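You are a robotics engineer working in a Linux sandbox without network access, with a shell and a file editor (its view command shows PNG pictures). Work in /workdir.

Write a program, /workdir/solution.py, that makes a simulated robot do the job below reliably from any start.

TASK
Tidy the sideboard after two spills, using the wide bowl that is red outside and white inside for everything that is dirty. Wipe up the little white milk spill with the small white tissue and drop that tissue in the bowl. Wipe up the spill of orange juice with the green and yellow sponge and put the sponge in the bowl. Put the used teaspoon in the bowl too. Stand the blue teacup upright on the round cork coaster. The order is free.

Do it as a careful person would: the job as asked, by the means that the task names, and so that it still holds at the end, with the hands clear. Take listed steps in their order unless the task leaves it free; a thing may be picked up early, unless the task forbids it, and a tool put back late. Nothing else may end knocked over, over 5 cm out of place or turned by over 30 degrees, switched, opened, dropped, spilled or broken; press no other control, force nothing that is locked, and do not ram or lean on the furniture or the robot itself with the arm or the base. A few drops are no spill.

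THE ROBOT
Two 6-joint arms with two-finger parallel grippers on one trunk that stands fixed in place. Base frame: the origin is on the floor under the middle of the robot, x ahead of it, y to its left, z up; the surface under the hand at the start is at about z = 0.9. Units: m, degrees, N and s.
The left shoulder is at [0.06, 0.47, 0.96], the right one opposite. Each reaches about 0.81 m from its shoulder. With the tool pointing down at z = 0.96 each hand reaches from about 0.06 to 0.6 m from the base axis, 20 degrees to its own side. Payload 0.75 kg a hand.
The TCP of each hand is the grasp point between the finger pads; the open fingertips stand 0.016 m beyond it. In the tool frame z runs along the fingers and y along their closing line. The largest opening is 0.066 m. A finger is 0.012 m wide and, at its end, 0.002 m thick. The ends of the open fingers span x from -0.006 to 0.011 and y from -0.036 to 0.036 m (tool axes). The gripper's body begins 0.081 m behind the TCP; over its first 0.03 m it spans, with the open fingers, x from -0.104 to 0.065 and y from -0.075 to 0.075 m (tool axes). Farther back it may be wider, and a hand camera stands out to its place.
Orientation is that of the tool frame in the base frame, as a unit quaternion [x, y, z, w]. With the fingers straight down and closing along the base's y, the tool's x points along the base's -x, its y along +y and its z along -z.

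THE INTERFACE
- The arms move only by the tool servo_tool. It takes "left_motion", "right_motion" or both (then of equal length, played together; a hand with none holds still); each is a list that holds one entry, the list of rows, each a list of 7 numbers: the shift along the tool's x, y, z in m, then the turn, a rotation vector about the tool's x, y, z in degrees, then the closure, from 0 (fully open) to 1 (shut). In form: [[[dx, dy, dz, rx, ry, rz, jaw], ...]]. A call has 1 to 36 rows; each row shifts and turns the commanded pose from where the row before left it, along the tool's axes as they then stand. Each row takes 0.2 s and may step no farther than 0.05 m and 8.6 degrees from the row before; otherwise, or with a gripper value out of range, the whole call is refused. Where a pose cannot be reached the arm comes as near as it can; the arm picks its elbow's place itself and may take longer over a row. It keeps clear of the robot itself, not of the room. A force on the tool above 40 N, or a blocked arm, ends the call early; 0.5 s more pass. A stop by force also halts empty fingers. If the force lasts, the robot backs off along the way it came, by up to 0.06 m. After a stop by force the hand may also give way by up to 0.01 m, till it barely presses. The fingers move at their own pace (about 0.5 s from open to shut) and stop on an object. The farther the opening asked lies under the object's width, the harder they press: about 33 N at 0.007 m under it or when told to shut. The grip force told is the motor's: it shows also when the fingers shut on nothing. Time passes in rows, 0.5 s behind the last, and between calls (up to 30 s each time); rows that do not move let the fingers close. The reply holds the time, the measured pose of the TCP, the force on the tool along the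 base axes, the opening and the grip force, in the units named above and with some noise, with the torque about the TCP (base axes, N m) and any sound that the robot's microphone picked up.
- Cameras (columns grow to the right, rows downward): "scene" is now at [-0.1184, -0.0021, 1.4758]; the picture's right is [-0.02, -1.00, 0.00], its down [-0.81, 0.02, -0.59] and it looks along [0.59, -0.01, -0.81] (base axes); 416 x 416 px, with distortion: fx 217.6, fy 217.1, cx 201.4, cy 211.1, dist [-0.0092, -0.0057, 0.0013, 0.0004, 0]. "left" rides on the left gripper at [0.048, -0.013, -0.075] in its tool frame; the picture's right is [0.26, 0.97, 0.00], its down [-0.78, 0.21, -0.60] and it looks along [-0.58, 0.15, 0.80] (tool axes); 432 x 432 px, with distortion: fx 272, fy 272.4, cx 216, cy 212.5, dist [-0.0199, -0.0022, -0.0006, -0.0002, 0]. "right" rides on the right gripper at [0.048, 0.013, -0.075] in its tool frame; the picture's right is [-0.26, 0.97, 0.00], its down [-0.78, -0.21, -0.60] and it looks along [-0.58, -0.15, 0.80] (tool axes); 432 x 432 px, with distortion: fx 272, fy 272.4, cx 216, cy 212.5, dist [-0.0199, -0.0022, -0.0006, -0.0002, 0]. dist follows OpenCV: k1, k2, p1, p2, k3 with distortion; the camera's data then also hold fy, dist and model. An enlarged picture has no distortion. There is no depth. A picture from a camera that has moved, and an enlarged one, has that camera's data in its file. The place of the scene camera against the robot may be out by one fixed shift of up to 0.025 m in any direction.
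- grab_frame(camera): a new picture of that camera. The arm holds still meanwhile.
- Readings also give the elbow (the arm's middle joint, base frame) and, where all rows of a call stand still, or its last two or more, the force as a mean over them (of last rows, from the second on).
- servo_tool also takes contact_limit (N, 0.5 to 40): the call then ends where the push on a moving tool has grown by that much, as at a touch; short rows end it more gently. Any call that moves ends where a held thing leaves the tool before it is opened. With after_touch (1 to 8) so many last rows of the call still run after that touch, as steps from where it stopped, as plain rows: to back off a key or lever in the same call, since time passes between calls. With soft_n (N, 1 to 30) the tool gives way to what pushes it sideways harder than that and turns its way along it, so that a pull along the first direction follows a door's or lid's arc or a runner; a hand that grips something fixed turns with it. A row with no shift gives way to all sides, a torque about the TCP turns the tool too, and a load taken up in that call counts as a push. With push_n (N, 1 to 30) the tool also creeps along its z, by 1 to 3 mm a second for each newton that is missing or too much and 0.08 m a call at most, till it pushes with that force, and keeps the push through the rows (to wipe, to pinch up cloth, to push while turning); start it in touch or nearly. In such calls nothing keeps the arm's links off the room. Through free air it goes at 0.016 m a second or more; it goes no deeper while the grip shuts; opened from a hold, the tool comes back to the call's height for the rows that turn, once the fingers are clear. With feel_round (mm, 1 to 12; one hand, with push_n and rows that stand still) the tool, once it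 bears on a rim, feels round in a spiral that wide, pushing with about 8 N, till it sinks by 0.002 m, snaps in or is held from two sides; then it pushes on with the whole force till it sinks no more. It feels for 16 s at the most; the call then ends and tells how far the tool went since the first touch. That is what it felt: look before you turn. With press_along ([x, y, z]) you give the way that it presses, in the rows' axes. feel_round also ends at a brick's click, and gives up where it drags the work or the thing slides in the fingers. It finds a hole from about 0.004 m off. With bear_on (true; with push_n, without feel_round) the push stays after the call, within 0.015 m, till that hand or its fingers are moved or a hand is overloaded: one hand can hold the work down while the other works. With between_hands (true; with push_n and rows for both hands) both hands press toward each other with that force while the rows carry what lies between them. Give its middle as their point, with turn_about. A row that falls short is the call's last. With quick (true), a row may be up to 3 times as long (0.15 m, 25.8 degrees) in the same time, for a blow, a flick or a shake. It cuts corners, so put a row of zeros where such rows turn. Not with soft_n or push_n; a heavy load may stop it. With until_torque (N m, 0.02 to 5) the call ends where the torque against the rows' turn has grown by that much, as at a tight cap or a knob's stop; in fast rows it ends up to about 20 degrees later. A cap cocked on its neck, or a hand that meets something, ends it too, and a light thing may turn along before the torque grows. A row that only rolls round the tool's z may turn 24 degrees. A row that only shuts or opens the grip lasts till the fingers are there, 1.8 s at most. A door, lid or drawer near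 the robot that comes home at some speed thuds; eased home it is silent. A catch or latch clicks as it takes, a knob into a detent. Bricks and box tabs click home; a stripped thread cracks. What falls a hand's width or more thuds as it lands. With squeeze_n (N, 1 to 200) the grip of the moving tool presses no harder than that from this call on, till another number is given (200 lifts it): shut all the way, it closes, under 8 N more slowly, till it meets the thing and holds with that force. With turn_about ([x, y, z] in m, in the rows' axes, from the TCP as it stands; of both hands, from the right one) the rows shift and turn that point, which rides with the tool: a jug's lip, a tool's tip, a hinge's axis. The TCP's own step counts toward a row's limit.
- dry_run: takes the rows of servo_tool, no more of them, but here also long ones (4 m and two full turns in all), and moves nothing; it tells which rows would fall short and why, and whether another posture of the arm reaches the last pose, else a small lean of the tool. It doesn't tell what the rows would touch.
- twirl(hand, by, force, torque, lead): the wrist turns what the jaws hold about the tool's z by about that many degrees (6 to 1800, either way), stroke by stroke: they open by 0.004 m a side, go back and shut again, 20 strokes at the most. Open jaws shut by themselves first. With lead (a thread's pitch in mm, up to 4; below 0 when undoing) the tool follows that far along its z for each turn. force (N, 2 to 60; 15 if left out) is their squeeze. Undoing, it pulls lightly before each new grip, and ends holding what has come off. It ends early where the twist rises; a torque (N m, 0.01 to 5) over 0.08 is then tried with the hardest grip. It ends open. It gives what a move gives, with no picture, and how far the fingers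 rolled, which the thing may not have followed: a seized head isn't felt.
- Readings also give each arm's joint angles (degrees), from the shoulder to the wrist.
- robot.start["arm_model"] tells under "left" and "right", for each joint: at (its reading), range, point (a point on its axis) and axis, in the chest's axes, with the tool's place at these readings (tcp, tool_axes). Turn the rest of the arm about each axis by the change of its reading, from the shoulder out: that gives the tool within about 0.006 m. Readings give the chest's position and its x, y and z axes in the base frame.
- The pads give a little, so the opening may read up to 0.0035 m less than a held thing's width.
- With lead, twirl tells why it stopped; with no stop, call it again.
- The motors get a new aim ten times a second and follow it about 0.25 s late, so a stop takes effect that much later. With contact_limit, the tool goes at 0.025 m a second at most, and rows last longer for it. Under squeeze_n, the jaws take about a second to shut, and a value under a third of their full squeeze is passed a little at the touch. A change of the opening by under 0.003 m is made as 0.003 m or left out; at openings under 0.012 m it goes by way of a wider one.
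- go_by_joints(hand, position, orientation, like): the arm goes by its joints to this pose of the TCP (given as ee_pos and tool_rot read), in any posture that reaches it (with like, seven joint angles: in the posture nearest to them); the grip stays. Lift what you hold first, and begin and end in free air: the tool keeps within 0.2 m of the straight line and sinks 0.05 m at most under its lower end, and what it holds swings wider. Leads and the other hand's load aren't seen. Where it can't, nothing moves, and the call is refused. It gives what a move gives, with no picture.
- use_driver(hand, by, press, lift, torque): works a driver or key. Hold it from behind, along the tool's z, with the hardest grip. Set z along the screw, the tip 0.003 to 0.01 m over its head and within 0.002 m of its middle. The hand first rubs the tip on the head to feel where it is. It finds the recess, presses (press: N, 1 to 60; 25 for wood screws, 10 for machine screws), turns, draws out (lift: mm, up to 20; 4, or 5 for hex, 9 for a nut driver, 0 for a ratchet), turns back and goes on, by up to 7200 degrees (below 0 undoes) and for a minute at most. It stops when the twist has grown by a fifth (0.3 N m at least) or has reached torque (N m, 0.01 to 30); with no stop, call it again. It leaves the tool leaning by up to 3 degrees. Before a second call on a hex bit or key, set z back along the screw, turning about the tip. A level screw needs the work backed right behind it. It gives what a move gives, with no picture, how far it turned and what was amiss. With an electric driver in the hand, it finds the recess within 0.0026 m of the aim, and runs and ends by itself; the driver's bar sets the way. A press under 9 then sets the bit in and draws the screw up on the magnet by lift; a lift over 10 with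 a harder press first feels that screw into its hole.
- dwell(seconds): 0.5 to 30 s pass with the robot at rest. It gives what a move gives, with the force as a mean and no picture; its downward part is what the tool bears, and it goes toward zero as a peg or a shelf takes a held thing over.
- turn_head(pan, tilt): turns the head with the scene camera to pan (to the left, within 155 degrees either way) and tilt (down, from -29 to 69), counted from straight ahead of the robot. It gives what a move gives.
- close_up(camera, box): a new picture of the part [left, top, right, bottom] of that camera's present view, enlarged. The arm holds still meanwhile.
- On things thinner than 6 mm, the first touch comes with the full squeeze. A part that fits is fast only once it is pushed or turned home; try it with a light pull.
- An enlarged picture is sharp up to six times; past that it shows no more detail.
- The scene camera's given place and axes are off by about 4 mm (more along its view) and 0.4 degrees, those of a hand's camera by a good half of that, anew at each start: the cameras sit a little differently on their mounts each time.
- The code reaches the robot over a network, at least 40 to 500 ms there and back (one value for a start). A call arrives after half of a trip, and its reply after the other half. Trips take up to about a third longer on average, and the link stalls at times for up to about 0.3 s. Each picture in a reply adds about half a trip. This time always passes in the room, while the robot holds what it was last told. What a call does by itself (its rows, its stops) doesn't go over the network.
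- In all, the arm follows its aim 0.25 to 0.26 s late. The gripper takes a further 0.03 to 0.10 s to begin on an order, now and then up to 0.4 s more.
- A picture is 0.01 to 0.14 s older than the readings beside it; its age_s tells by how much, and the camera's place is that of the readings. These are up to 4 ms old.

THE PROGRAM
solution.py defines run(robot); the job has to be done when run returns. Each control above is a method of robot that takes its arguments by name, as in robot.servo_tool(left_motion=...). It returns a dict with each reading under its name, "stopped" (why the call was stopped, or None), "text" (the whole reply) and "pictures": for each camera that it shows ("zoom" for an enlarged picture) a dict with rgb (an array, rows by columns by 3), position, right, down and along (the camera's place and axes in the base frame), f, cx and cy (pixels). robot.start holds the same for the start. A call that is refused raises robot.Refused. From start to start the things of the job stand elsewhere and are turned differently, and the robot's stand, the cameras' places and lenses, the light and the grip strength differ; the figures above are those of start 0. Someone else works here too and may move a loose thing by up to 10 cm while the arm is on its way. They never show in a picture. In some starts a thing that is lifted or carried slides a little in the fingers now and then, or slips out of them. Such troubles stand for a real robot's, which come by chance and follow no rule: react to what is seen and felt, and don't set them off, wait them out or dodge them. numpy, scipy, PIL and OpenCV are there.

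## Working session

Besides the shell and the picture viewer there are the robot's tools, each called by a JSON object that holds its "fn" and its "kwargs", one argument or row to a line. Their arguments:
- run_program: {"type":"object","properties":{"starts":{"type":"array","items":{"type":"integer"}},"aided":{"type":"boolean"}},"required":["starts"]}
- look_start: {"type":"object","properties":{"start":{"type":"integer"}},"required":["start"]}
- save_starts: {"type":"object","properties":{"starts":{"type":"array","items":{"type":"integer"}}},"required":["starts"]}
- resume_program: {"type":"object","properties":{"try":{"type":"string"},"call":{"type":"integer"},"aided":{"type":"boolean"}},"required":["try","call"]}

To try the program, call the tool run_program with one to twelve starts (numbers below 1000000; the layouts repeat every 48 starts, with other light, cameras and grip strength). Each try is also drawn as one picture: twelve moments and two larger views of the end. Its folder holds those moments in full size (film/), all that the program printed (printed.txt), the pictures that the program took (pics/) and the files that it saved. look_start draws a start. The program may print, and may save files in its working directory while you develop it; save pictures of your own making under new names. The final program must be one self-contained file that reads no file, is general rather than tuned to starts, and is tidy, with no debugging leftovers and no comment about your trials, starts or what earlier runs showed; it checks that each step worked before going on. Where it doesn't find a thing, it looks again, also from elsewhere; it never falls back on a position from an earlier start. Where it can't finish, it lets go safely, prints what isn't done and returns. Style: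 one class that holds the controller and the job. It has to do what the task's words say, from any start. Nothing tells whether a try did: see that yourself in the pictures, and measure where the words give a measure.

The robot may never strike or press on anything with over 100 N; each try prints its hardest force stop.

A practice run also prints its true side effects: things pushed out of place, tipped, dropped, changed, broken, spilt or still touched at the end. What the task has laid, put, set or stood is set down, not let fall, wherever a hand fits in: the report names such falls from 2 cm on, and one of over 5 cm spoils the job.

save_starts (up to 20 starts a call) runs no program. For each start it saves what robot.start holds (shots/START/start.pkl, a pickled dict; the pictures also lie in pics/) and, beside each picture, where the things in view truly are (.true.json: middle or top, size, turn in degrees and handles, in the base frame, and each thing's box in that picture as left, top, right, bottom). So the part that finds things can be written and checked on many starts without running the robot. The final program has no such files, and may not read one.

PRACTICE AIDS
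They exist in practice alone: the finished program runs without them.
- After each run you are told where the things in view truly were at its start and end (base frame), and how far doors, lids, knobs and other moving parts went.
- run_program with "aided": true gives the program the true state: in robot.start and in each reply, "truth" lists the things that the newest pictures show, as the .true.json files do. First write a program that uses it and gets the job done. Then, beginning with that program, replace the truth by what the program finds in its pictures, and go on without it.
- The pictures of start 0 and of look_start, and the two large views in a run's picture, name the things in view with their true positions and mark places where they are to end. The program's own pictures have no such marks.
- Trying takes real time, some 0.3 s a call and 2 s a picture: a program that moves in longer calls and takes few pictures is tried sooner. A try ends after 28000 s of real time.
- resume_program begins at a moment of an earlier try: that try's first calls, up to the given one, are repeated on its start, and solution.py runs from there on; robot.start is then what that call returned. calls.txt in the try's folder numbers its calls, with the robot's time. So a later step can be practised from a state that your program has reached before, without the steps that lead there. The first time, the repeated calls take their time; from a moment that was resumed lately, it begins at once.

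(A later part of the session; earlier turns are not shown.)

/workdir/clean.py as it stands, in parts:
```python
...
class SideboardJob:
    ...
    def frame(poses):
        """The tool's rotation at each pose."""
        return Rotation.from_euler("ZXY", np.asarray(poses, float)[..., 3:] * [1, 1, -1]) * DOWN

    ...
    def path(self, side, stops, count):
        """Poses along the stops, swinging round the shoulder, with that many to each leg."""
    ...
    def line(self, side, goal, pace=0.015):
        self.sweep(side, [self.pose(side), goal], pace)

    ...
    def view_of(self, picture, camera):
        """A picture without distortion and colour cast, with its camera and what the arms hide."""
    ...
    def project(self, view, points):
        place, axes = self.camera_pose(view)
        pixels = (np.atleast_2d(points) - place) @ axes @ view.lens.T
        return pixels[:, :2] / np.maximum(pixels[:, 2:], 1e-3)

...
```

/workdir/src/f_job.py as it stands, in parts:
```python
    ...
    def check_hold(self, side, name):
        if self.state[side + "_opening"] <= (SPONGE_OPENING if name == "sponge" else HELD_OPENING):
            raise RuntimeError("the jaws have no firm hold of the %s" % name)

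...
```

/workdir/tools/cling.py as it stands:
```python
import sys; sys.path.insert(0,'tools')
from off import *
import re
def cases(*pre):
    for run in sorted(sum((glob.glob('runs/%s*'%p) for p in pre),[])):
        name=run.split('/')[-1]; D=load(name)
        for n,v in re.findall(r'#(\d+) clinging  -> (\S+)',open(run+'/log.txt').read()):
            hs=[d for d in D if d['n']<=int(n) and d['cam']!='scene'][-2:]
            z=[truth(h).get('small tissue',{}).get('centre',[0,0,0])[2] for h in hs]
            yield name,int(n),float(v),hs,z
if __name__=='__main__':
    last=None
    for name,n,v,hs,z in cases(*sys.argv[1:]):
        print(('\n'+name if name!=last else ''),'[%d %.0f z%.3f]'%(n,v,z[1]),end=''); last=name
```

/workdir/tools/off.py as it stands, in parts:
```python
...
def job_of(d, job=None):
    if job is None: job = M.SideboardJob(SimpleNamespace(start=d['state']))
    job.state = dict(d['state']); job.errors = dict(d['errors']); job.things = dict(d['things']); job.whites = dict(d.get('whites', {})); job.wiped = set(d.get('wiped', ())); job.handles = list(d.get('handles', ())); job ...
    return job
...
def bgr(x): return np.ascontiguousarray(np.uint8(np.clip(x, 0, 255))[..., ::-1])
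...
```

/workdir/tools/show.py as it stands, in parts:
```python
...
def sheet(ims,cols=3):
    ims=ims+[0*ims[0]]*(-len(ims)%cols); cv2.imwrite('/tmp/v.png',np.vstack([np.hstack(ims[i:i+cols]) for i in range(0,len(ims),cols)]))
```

```bash
cd /workdir && cat > /tmp/t.py <<'E'
import sys; sys.path.insert(0,'tools')
from cling import *
C=list(cases('032','033','036'))
out=[]
for name,n,v,hs,z in C:
    ja=job_of(hs[0]); va=view_of(ja,hs[0]); j=job_of(hs[1]); vb=view_of(j,hs[1])
    pose=j.pose(vb.camera)
    tips = j.project(vb, pose[:3] + j.frame(pose).apply([[0, y, .016] for y in (-1,1)]*np.array([1,hs[1]['state'][vb.camera+'_opening']/2,1])))
    out.append((name,n,v,z[1]>.98,va.rgb,vb.rgb,vb.hidden,tips))
pickle.dump(out,open('/tmp/cl.pkl','wb'))
def m(o):
    name,n,v,pos,A,B,hid,tips=o
    f=lambda x:(lambda l:cv2.GaussianBlur(l,(0,0),1.2)-cv2.GaussianBlur(l,(0,0),2.5))(np.log(x.mean(2)+15))
    a,b=f(A),f(B); near=cv2.line(np.zeros(a.shape,np.uint8),*tips.astype(int),1,170)>0
    near&=M.ndimage.binary_erosion(~hid&(B.max(2)>0),iterations=5)
    ag=np.sign(a*b)*(near&(np.minimum(abs(a),abs(b))>.015)); im=bgr((A+B)/2); im[ag>0]=(0,0,255); im[ag<0]=(255,0,0); im[hid]//=2
    cv2.putText(im,'%s %d %s'%(name[9:],v,pos),(5,420),0,.8,(0,255,0),2); return cv2.resize(im,(324,324))
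S=sorted(out,key=lambda o:-o[2]); S=[o for o in S if not o[3]][:7]+[o for o in S if o[3]][:5]
cv2.imwrite('/tmp/v.png',np.vstack([np.hstack([m(o) for o in S[k:k+4]]) for k in (0,4,8)]))
E
python /tmp/t.py
```

```text
(no output)
```

View /tmp/v.png

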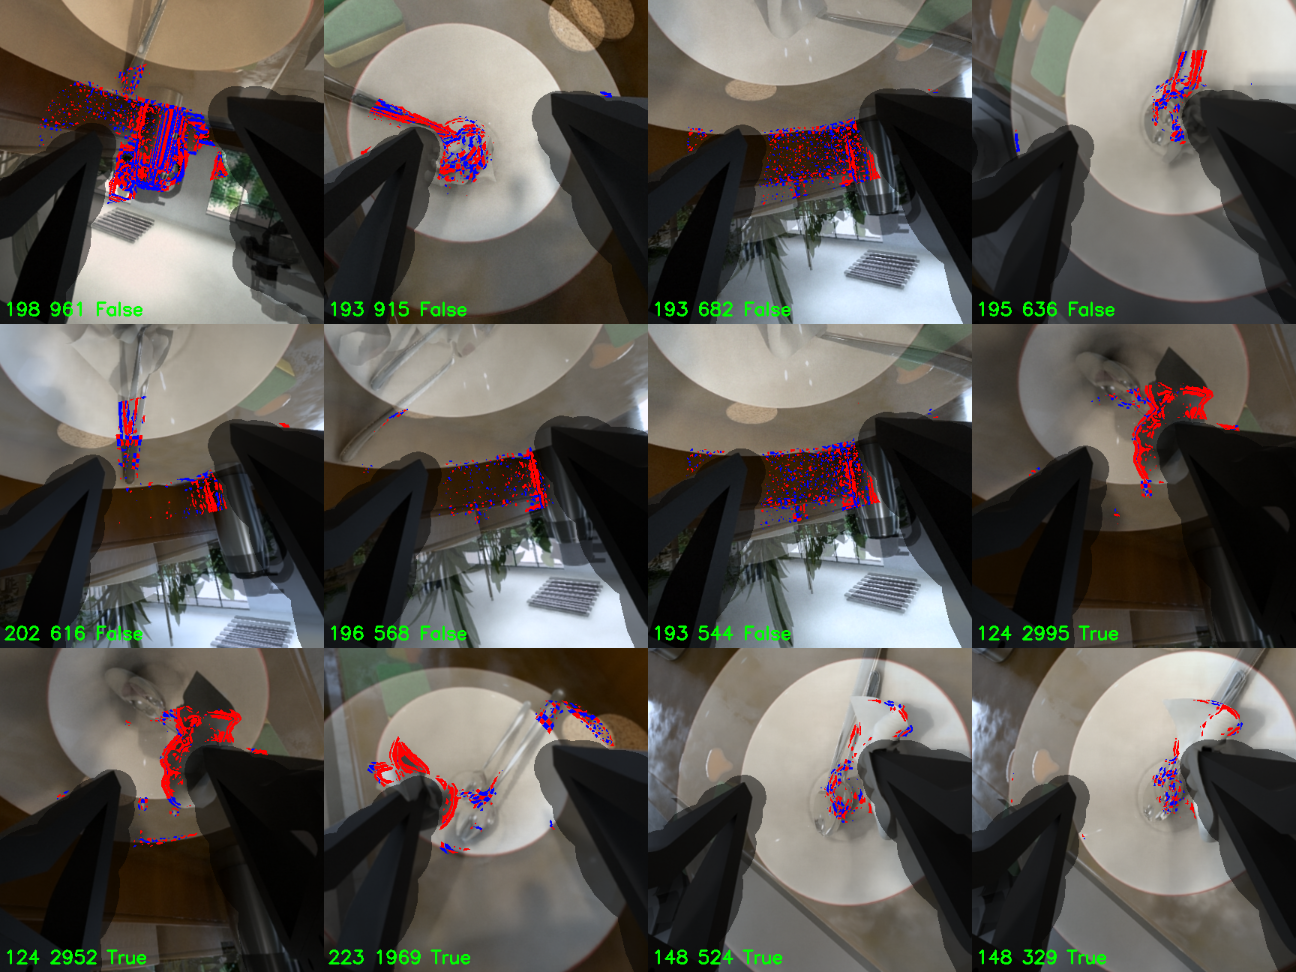

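```bash
cd /workdir && wc -l src/*.py && cat src/a_head.py src/b_arm.py
```

```text
  100 src/a_head.py
  313 src/b_arm.py
  254 src/c_vision.py
  144 src/d_things.py
  187 src/e_look.py
  498 src/f_job.py
 1496 total
"""Tidies the sideboard after two spills.

The head camera finds the things, the hand cameras calibrate each arm against them, and every
grasp, stroke and path is chosen by its reach and clearance in a model of the sideboard.

A pose is [x, y, z, heading, roll, lean] of the true TCP. With no roll or lean the fingers point
down and the hand camera looks along the heading. Roll tips the fingers to the left, lean forward.
"""
from contextlib import suppress
from copy import copy
from itertools import product
from types import SimpleNamespace

import cv2
import numpy as np
from scipy import ndimage
from scipy.linalg import circulant
from scipy.optimize import least_squares
from scipy.spatial.transform import Rotation

TABLE = 0.9
TABLE_DEPTH = 0.45
UP = np.array([0.0, 0.0, 1.0])
NOWHERE = np.full(3, np.inf)
DEG = np.pi / 180
COMPASS = np.arange(0, 360, 10) * DEG

SHOULDER = {"left": np.array([0.06, 0.47, 0.96]), "right": np.array([0.06, -0.47, 0.96])}
UPPER_ARM, FOREARM, HAND, FINGERTIP, SPAN = 0.306, 0.3, 0.2, 0.016, 0.066
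REST = {"left": np.array([0.17, 0.66, 1.16, 60 * DEG, 0, 0]),
        "right": np.array([0.17, -0.66, 1.16, -60 * DEG, 0, 0])}
DOWN = Rotation.from_quat([0, 1, 0, 0])
# Balls (x, y, z, radius) in the tool frame that cover one shut finger and the rest of the hand.
FINGER_BALLS = np.array([[0.002, 0.001, 0.009, 0.007], [0.002, 0.004, -0.004, 0.01],
                         [0, 0.008, -0.02, 0.013], [0, 0.013, -0.04, 0.017], [0, 0.017, -0.062, 0.02]])
HAND_BALLS = np.array([[0, -0.052, -0.103, 0.03], [0, 0.052, -0.103, 0.03], [0, 0, -0.11, 0.038],
                       [0.051, 0, -0.08, 0.03], [-0.078, 0, -0.107, 0.034],
                       [0, 0, -0.155, 0.045], [0, 0, -0.2, 0.045]])

# Level outlines that can be fitted: colour, height, half length, half width, corner radius.
SHAPES = {"bowl": ("white", 0.985, 0.0942, 0.0942, 0.0942),
          "cup": ("pale", 0.962, 0.0432, 0.0432, 0.0432),
          "coaster": ("orange", 0.905, 0.05, 0.05, 0.05),
          "sponge": ("green", 0.93, 0.0487, 0.0337, 0.01)}
# The bowl's wall from foot to rim (out, up), and the radius and height of the other things.
BOWL_WALL = np.array([0.065, 0.077])
BULK = {"cup": (0.044, 0.065), "coaster": (0.05, 0.006), "sponge": (0.052, 0.032),
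        "tissue": (0.05, 0.012), "spoon": (0.05, 0.012)}
# White things in the warm light of the room, with no colour cast.
WHITE = np.array([1.04, 1.01, 0.95])
JUG_RADIUS, JUG_REACH = 0.064, 0.115
# The spoon's handle from its end to its neck: the way from the spoon's middle, half the width, the height.
SPOON_HANDLE = np.array([[-0.066, 0.0045, 0.001], [-0.05, 0.0042, 0.001], [-0.02, 0.0037, 0.006], [0, 0.0029, 0.01],
                         [0.018, 0.0021, 0.013]])
# How far behind its middle the spoon is held, and how well a place matches one that is likely or sure.
SPOON_GRIP, SPOON_LIKELY, SPOON_SURE = 0.012, 0.25, 0.32
# How far the command may lead the tool, and how far a loaded tool hangs below it on its way.
LEAD_LIMIT, SAG = np.repeat([0.035, 5 * DEG], 3), 0.014
# The wrist is never sent farther than this from the shoulder.
FULL_STRETCH = 0.593
# Shut jaws hold something while they stay open by more than this; for a firm hold the sponge needs more.
HELD_OPENING, SPONGE_OPENING = 0.0005, 0.004
# The shift in the tool frame that slides the open jaws off the sponge.
SPONGE_SLIDE = np.array([0.03, 0, -0.012])
# A pose or a path that strains the arm or crowds a thing more than this is not used.
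TOO_TIGHT = 60
# The strain that is accepted to spare the cup a stop on its way.
RELAY_PRICE = 22
# How large the errors may be: of the six joints, of a whole arm, and of one hand-camera view.
ARM_SPREAD = np.r_[np.array([0.7, 0.9, 1.1, 2.5, 2.5, 2.5, 0.3, 0.3, 0.3]) * DEG, 0.002, 0.002, 0.003]
VIEW_SPREAD = np.repeat([0.3 * DEG, 0.002], 3)
# How much larger or smaller than its shape a thing may look to a camera.
OUTLINE_SPREAD = 0.0008
# The top-down chart of the sideboard: its first cell, cell size and number of cells in x and y.
CHART_ORIGIN, CELL, CHART_SIZE = np.array([0.12, -0.9]), 0.0015, (520, 1300)


class SideboardJob:
    """The controller of both arms and the job that they do."""

    def __init__(self, robot):
        self.robot = robot
        self.state = dict(robot.start)
        self.errors = {"scene": np.zeros(6), "left": np.zeros(12), "right": np.zeros(12)}
        self.level = {side: 0.0 for side in SHOULDER}
        self.command = {side: self.reading(side) for side in SHOULDER}
        self.lead = {side: np.zeros(6) for side in SHOULDER}
        self.jaw = {side: 1 - min(self.state[side + "_opening"] / SPAN, 1) for side in SHOULDER}
        self.load = {side: None for side in SHOULDER}
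        self.front, self.back, self.tall, self.jugs = 0.2, 0.75, np.ones(CHART_SIZE), []
        self.whites, self.scene, self.wide = {}, None, None
        self.things, self.seen, self.spills, self.handles = {}, set(), {}, []
        self.sightings, self.marks, self.covers, self.relay_price = [], {}, {}, RELAY_PRICE
        self.handled, self.wiped, self.binned, self.troubles = set(), set(), set(), {}

    def call(self, control, **arguments):
        reply = getattr(self.robot, control)(**arguments)
        self.state.update(reply)
        return reply

    # ------------------------------------------------------------------ geometry of the arms

    @staticmethod
    def toward(heading):
        return np.stack([np.cos(heading), np.sin(heading), np.zeros_like(heading, float)], -1)

    @staticmethod
    def apart(first, second):
        """The distance of two places, seen from above."""
        return np.linalg.norm(np.subtract(first[:2], second[:2]))

    @staticmethod
    def grid(*degrees):
        """All combinations of these angles in radians, one row for each kind of angle."""
        return np.array(list(product(*degrees))).T * DEG

    @staticmethod
    def wrap(angle):
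        return (angle + np.pi) % (2 * np.pi) - np.pi

    @staticmethod
    def bearing(side, points):
        """The direction from the shoulder to each point."""
        offset = np.asarray(points)[..., :2] - SHOULDER[side][:2]
        return np.arctan2(offset[..., 1], offset[..., 0])

    @staticmethod
    def frame(poses):
        """The tool's rotation at each pose."""
        return Rotation.from_euler("ZXY", np.asarray(poses, float)[..., 3:] * [1, 1, -1]) * DOWN

    @staticmethod
    def pose_of(position, turn):
        return np.r_[position, (turn * DOWN.inv()).as_euler("ZXY") * [1, 1, -1]]

    @staticmethod
    def shifted(poses, offset):
        poses = np.array(poses, float)
        poses[..., :3] += offset
        return poses

    def placing(self, point, target, angles):
        """The poses with these angles that bring a point of the tool frame to the target."""
        angles = np.atleast_2d(angles)
        return np.c_[target - self.frame(np.c_[0 * angles, angles]).apply(point), angles]

    def leaning_out(self, side, target, headings, tilts):
        """Heading, roll and lean for each heading and each tilt of the fingers away from the shoulder."""
        heading, tilt = np.array(list(product(headings, tilts))).T
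        away = self.bearing(side, target) - heading
        return np.c_[heading, np.arctan(np.tan(tilt) * np.sin(away)), np.arcsin(np.sin(tilt) * np.cos(away))]

    @staticmethod
    def linkage(side, position, turn):
        """The elbow, the wrist and the six joint axes that bring the tool there."""
        fingers = turn.apply(UP)
        wrist = position - HAND * fingers
        span = wrist - SHOULDER[side]
        distance = np.linalg.norm(span, axis=-1, keepdims=True)
        hinge = np.cross(UP, span)
        hinge /= np.linalg.norm(hinge, axis=-1, keepdims=True)
        along = np.minimum((UPPER_ARM ** 2 - FOREARM ** 2 + distance ** 2) / (2 * distance), UPPER_ARM)
        rise = np.sqrt(UPPER_ARM ** 2 - along ** 2)
        elbow = SHOULDER[side] + (along * span + rise * np.cross(span, hinge)) / distance
        forearm = (wrist - elbow) / np.linalg.norm(wrist - elbow, axis=-1, keepdims=True)
        bend = np.cross(forearm, fingers)
        bend /= np.linalg.norm(bend, axis=-1, keepdims=True) + 1e-9
        return elbow, wrist, (UP, hinge, hinge, forearm, bend, fingers)

    def error_basis(self, side, position, turn):
        """How the tool turns and shifts with an offset of each joint, and with a fixed error."""
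        elbow, wrist, axes = self.linkage(side, position, turn)
        pivots = (SHOULDER[side], SHOULDER[side], elbow, wrist, wrist, wrist)
        return np.c_[np.array([np.r_[a, np.cross(a, position - p)] for a, p in zip(axes, pivots)]).T, np.eye(6)]

    def reading(self, side):
        return np.array(self.state[side + "_ee_pos"]), Rotation.from_quat(self.state[side + "_tool_rot"])

    def error(self, side, position, turn):
        """How the true tool is turned and shifted there, by the calibration and by the last touch of the top."""
        return self.error_basis(side, position, turn) @ self.errors[side] + np.r_[np.zeros(5), self.level[side]]

    def pose(self, side):
        """Where the tool truly is."""
        position, turn = self.reading(side)
        error = self.error(side, position, turn)
        return self.pose_of(position + error[3:], Rotation.from_rotvec(error[:3]) * turn)

    def balls(self, side, poses, opening, load=None):
        """Centres and radii of balls that cover the fingers, a load, the hand and the arm."""
        poses = np.atleast_2d(poses)
        turn = self.frame(poses)
        finger = FINGER_BALLS + [0, opening / 2, 0, 0]
        tool = np.r_[finger, finger * [1, -1, 1, 1], load.balls if load else np.empty((0, 4)), HAND_BALLS]
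        elbow, wrist, _ = self.linkage(side, poses[:, :3], turn)
        share = np.linspace(0.15, 1, 6)[:, None]
        centres = np.concatenate([poses[:, None, :3] + np.einsum("nij,kj->nki", turn.as_matrix(), tool[:, :3]),
                                  wrist[:, None] + share * (elbow - wrist)[:, None],
                                  elbow[:, None] + share * (SHOULDER[side] - elbow)[:, None]], 1)
        return centres, np.r_[tool[:, 3], np.full(12, 0.04)]

    # ------------------------------------------------------------------ reach and clearance

    def gaps(self, centres, radii, ignore):
        """For each obstacle, how far each ball is from it."""
        flat, z = centres[..., :2], centres[..., 2]

        def column(place, radius, top):
            out, over = np.linalg.norm(flat - place, axis=-1) - radius, z - top
            return np.hypot(np.maximum(out, 0), np.maximum(over, 0)) + np.minimum(np.maximum(out, over), 0) - radii

        yield self.sample(self.tall, flat) - radii
        for jug in self.jugs:
            yield column(jug, np.where(z > TABLE + 0.07, JUG_REACH, JUG_RADIUS), TABLE + 0.34)
        for name, spot in self.things.items():
            if name in ignore:
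                continue
            if name == "bowl":
                wall = np.stack([np.linalg.norm(flat - spot[:2], axis=-1) - 0.03, z - TABLE - 0.008], -1)
                share = np.clip(wall @ BOWL_WALL / (BOWL_WALL @ BOWL_WALL), 0, 1)
                yield np.linalg.norm(wall - share[..., None] * BOWL_WALL, axis=-1) - radii
            else:
                yield column(spot[:2], BULK[name][0], TABLE + BULK[name][1])
        if "cup" in self.things and "handle" not in ignore:
            for handle in self.handles:
                yield column(self.things["cup"][:2] + 0.057 * self.toward(handle)[:2], 0.012, TABLE + 0.058)

    def strain(self, side, poses, opening, load=None, ignore=(), margin=0.02):
        """How awkward each pose is: near the arm's limits, or near something."""
        poses = np.atleast_2d(poses)
        turn = self.frame(poses)
        read = Rotation.from_rotvec(-self.error(side, *self.reading(side))[:3]) * turn
        elbow, wrist, (_, hinge, _, forearm, bend, fingers) = self.linkage(side, poses[:, :3], read)

        def angle(a, b):
            return np.arccos(np.clip((a * b).sum(-1), -1, 1)) / DEG

        distance, pitch = np.linalg.norm(wrist - SHOULDER[side], axis=1), angle(forearm, fingers)
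        excess = [(distance - 0.545) / 0.008, (distance - 0.578) / 0.0015, (0.2 - distance) / 0.01,
                  (pitch - 114) / 1.2, (28 - pitch) / 2.2,
                  (angle(hinge, bend) - 90) / 6, (angle(bend, read.apply([0, 1, 0])) - 150) / 2.5,
                  (angle(UP, (elbow - SHOULDER[side]) / UPPER_ARM) - 73) / 0.8]
        centres, radii = self.balls(side, poses, opening, load)
        body = -12 - len(HAND_BALLS)
        for gap in self.gaps(centres, radii, ignore):
            excess += [(margin - gap.min(1)) / margin * 5, (0.008 - gap[:, body:].min(1)) / 0.0015]
        excess.append((0.015 - (centres[:, body:, 2] - radii[body:] - TABLE).min(1)) / 0.003)
        return (np.maximum(excess, 0) ** 2).sum(0)

    def path(self, side, stops, count):
        """Poses along the stops, swinging round the shoulder, with that many to each leg."""
        polar = np.array(stops, float)
        bearings = self.bearing(side, polar)
        polar[:, 0] = np.linalg.norm(polar[:, :2] - SHOULDER[side][:2], axis=1)
        polar[:, 1], polar[:, 3] = bearings, self.wrap(polar[:, 3] - bearings)
        steps = np.linspace(0, len(polar) - 1, count * (len(polar) - 1) + 1)
        radius, bearing, z, yaw, roll, lean = (np.interp(steps, np.arange(len(polar)), c) for c in polar.T)
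        return np.c_[SHOULDER[side][0] + radius * np.cos(bearing), SHOULDER[side][1] + radius * np.sin(bearing),
                     z, bearing + yaw, roll, lean]

    def route(self, side, goal, opening, ignore):
        """The stops of a short, low and clear way to the goal."""
        ends = np.array([self.pose(side), goal])
        bearings = self.bearing(side, ends)
        radii = np.linalg.norm(ends[:, :2] - SHOULDER[side][:2], axis=1)
        load, ways = self.load[side], []
        turns = [(0, 1), (0, 0), (1, 1)]
        for radius, rise, turn in product((None, 0.22, 0.3, 0.38, 0.46, 0.54), (0, 0.04, 0.08, 0.13, 0.2), turns):
            vias = ends[list(turn)]
            vias[:, 3] += bearings - bearings[list(turn)]
            reach = radii if radius is None else np.full(2, radius)
            vias[:, :2] = SHOULDER[side][:2] + reach[:, None] * np.c_[np.cos(bearings), np.sin(bearings)]
            vias[:, 2] = np.maximum(ends[:, 2].min() + rise, ends[:, 2] if not load else 0)
            ways.append(np.array([ends[0], *vias, ends[1]]))
            if not (load and load.name == "cup"):
                ways.append(ways[-1] * [[1] * 6, [1] * 4 + [0] * 2, [1] * 4 + [0] * 2, [1] * 6])
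        paths = np.array([self.path(side, way, 14) for way in ways])
        strain = self.strain(side, paths.reshape(-1, 6), opening, load, ignore, 0.05).reshape(len(ways), -1)
        steps = np.linalg.norm(np.diff(paths[..., :3], axis=1), axis=2) + 0.002
        aloft = (paths[:, 1:, 2] - TABLE) * 40 + np.maximum(self.front + 0.07 - paths[:, 1:, 0], 0) * 600
        cost = (steps * (8 + 6 * strain[:, 1:] + (aloft if load else 0))).sum(1) + strain.max(1)
        best = cost.argmin()
        if strain[best].max() > TOO_TIGHT + strain[best, [0, -1]].max():
            raise RuntimeError("there is no clear way for the %s arm" % side)
        return ways[best]

    # ------------------------------------------------------------------ motion

    def follow(self, side, poses):
        """Sends the tool through the poses, led by what makes up for the joints' lag.

        Tells whether it went all the way; raises where the load is lost or the arm meets something.
        """
        position, turn = self.command[side]
        rows, reached = [], []
        for pose in poses:
            error = self.error(side, pose[:3], self.frame(pose))
            aim = Rotation.from_rotvec(self.lead[side][3:] - error[:3]) * self.frame(pose)
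            span = pose[:3] - error[3:] + self.lead[side][:3] - aim.apply(HAND * UP) - SHOULDER[side]
            span *= min(FULL_STRETCH / np.linalg.norm(span), 1)
            shift, twist = SHOULDER[side] + span + aim.apply(HAND * UP) - position, (turn.inv() * aim).as_rotvec()
            parts = int(max(np.linalg.norm(shift) / 0.045, np.linalg.norm(twist) / (8 * DEG))) + 1
            for _ in range(parts):
                rows.append(np.r_[turn.inv().apply(shift / parts), twist / parts / DEG, self.jaw[side]].tolist())
                position, turn = position + shift / parts, turn * Rotation.from_rotvec(twist / parts)
                reached.append((position, turn))
        for first in range(0, len(rows), 36):
            reply = self.call("servo_tool", **{side + "_motion": [rows[first:first + 36]]})
            self.command[side] = reached[:first + 36][-1]
            cut_short = reply["stopped"] or "out of reach" in reply["text"]
            if cut_short:
                self.command[side], self.lead[side] = self.reading(side), np.zeros(6)
                break
        load = self.load[side]
        if load and not self.holds(side):
            self.unload(side)
            raise RuntimeError("the %s slipped out of the hand" % load.name)
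        if reply["stopped"] and "held thing" not in reply["stopped"]:
            raise RuntimeError("the %s arm met something" % side)
        return not cut_short

    def sweep(self, side, poses, pace):
        """Follows a line of poses at that many metres a row, and takes it up again after a false alarm."""
        poses = np.array(poses, float)
        poses[:, 3] = np.unwrap(poses[:, 3])
        steps = np.diff(poses, axis=0)
        rows = np.maximum(np.linalg.norm(steps[:, :3], axis=1) / pace, np.linalg.norm(steps[:, 3:], axis=1) / (6 * DEG))
        rows = np.r_[0, np.cumsum(rows + 1e-6)]
        marks = np.linspace(0, rows[-1], int(rows[-1]) + 2)[1:]
        poses = np.array([np.interp(marks, rows, column) for column in poses.T]).T
        for _ in range(6):
            if self.follow(side, poses):
                return
            poses = poses[np.linalg.norm(self.miss(side, poses) * [1, 1, 1, 0.1, 0.1, 0.1], axis=1).argmin():]
        raise RuntimeError("the %s arm keeps stopping" % side)

    def miss(self, side, poses):
        """The shift and the turn from the tool to these poses."""
        now = self.pose(side)
        return np.concatenate([poses[..., :3] - now[:3], (self.frame(poses) * self.frame(now).inv()).as_rotvec()], -1)

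    def settle(self, side, pose, axes=(1, 1, 1), tries=2):
        """Leads the command on until the tool is at the pose, along the given axes."""
        for _ in range(tries):
            miss = self.miss(side, pose) * [*axes, 1, 1, 1]
            if np.linalg.norm(miss[:3]) < 0.002:
                break
            self.lead[side] = np.clip(self.lead[side] + miss, -LEAD_LIMIT, LEAD_LIMIT)
            self.follow(side, [pose])

    def line(self, side, goal, pace=0.015):
        self.sweep(side, [self.pose(side), goal], pace)

    def travel(self, side, goal, ignore=()):
        opening = max(self.state[side + "_opening"], SPAN * (1 - self.jaw[side]))
        stops = self.route(side, goal, opening, ignore)
        stops[:-1, 2] += SAG if self.load[side] else 0
        self.lead[side] = np.zeros(6)
        self.sweep(side, self.path(side, stops, 12), 0.025 if self.load[side] else 0.04)

    def descend(self, side, goal, feel=0.0):
        """Comes straight down to the goal, or up to feel further, and rests lightly on what it meets.

        The joints' friction makes the tool trail its command and shows as a force; a touch adds to both.
        """
        self.settle(side, self.shifted(goal, (self.pose(side)[2] - goal[2]) * UP), (1, 1, 0), 1)
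        aim = self.shifted(goal, min(0.012 + feel / 2, self.pose(side)[2] - goal[2]) * UP)
        self.line(side, aim, 0.01)
        lag = max(self.pose(side)[2] - aim[2] - self.lead[side][2], 0.004)
        friction = np.clip(self.state[side + "_wrist_force"][2], 7, 12)
        for _ in range(15):
            if self.pose(side)[2] < goal[2] - feel + 0.001:
                self.lead[side][2] += aim[2] - self.pose(side)[2]
                return
            aim[2] -= min(0.005, self.pose(side)[2] - goal[2] + feel + 0.001)
            lead = self.lead[side] + self.miss(side, aim) * [0.5, 0.5, 0, 0.5, 0.5, 0.5]
            self.lead[side] = np.clip(lead, -LEAD_LIMIT, LEAD_LIMIT)
            self.follow(side, [aim])
            if (self.pose(side)[2] - aim[2] - self.lead[side][2] > lag + 0.007
                    or self.state[side + "_wrist_force"][2] > friction + 9):
                break
        self.lead[side][2] = 0.0
        self.follow(side, [self.shifted(aim, (self.pose(side)[2] - aim[2]) * UP)])

    def touch(self, side, pose):
        """Sets the fingertips on the top, which they should meet at this pose, and learns their height from it."""
        self.descend(side, pose, feel=0.014)
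        error = pose[2] + 0.001 - self.pose(side)[2]
        if error + self.level[side] < -0.016:
            raise RuntimeError("the %s hand came down on something" % side)
        self.level[side] = np.clip(self.level[side] + error, -0.012, 0.012)

    def grip(self, side, jaw, **options):
        self.jaw[side] = jaw
        self.call("servo_tool", **{side + "_motion": [[[0, 0, 0, 0, 0, 0, jaw]] * 4]}, **options)

    def holds(self, side):
        return self.state[side + "_opening"] > HELD_OPENING

    def lift(self, side, height):
        """Raises the tool, and draws it back where the arm is at full stretch."""
        now = self.pose(side)
        back = -self.toward(self.bearing(side, now))
        ways = np.array([self.shifted(now, height * UP + k * back) for k in (0, 0.02, 0.04, 0.07)])
        load = self.load[side]
        strain = self.strain(side, ways, self.state[side + "_opening"], load, ("cup", "handle", "coaster"))
        self.lead[side] = np.r_[self.lead[side][:2], 0.005, self.lead[side][3:]]
        self.sweep(side, [now, self.shifted(now, 0.4 * height * UP), ways[(strain + np.arange(4)).argmin()]], 0.012)

    def rest(self, side):
        if np.linalg.norm(self.miss(side, REST[side])[:3]) > 0.04:
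            self.travel(side, REST[side])
```

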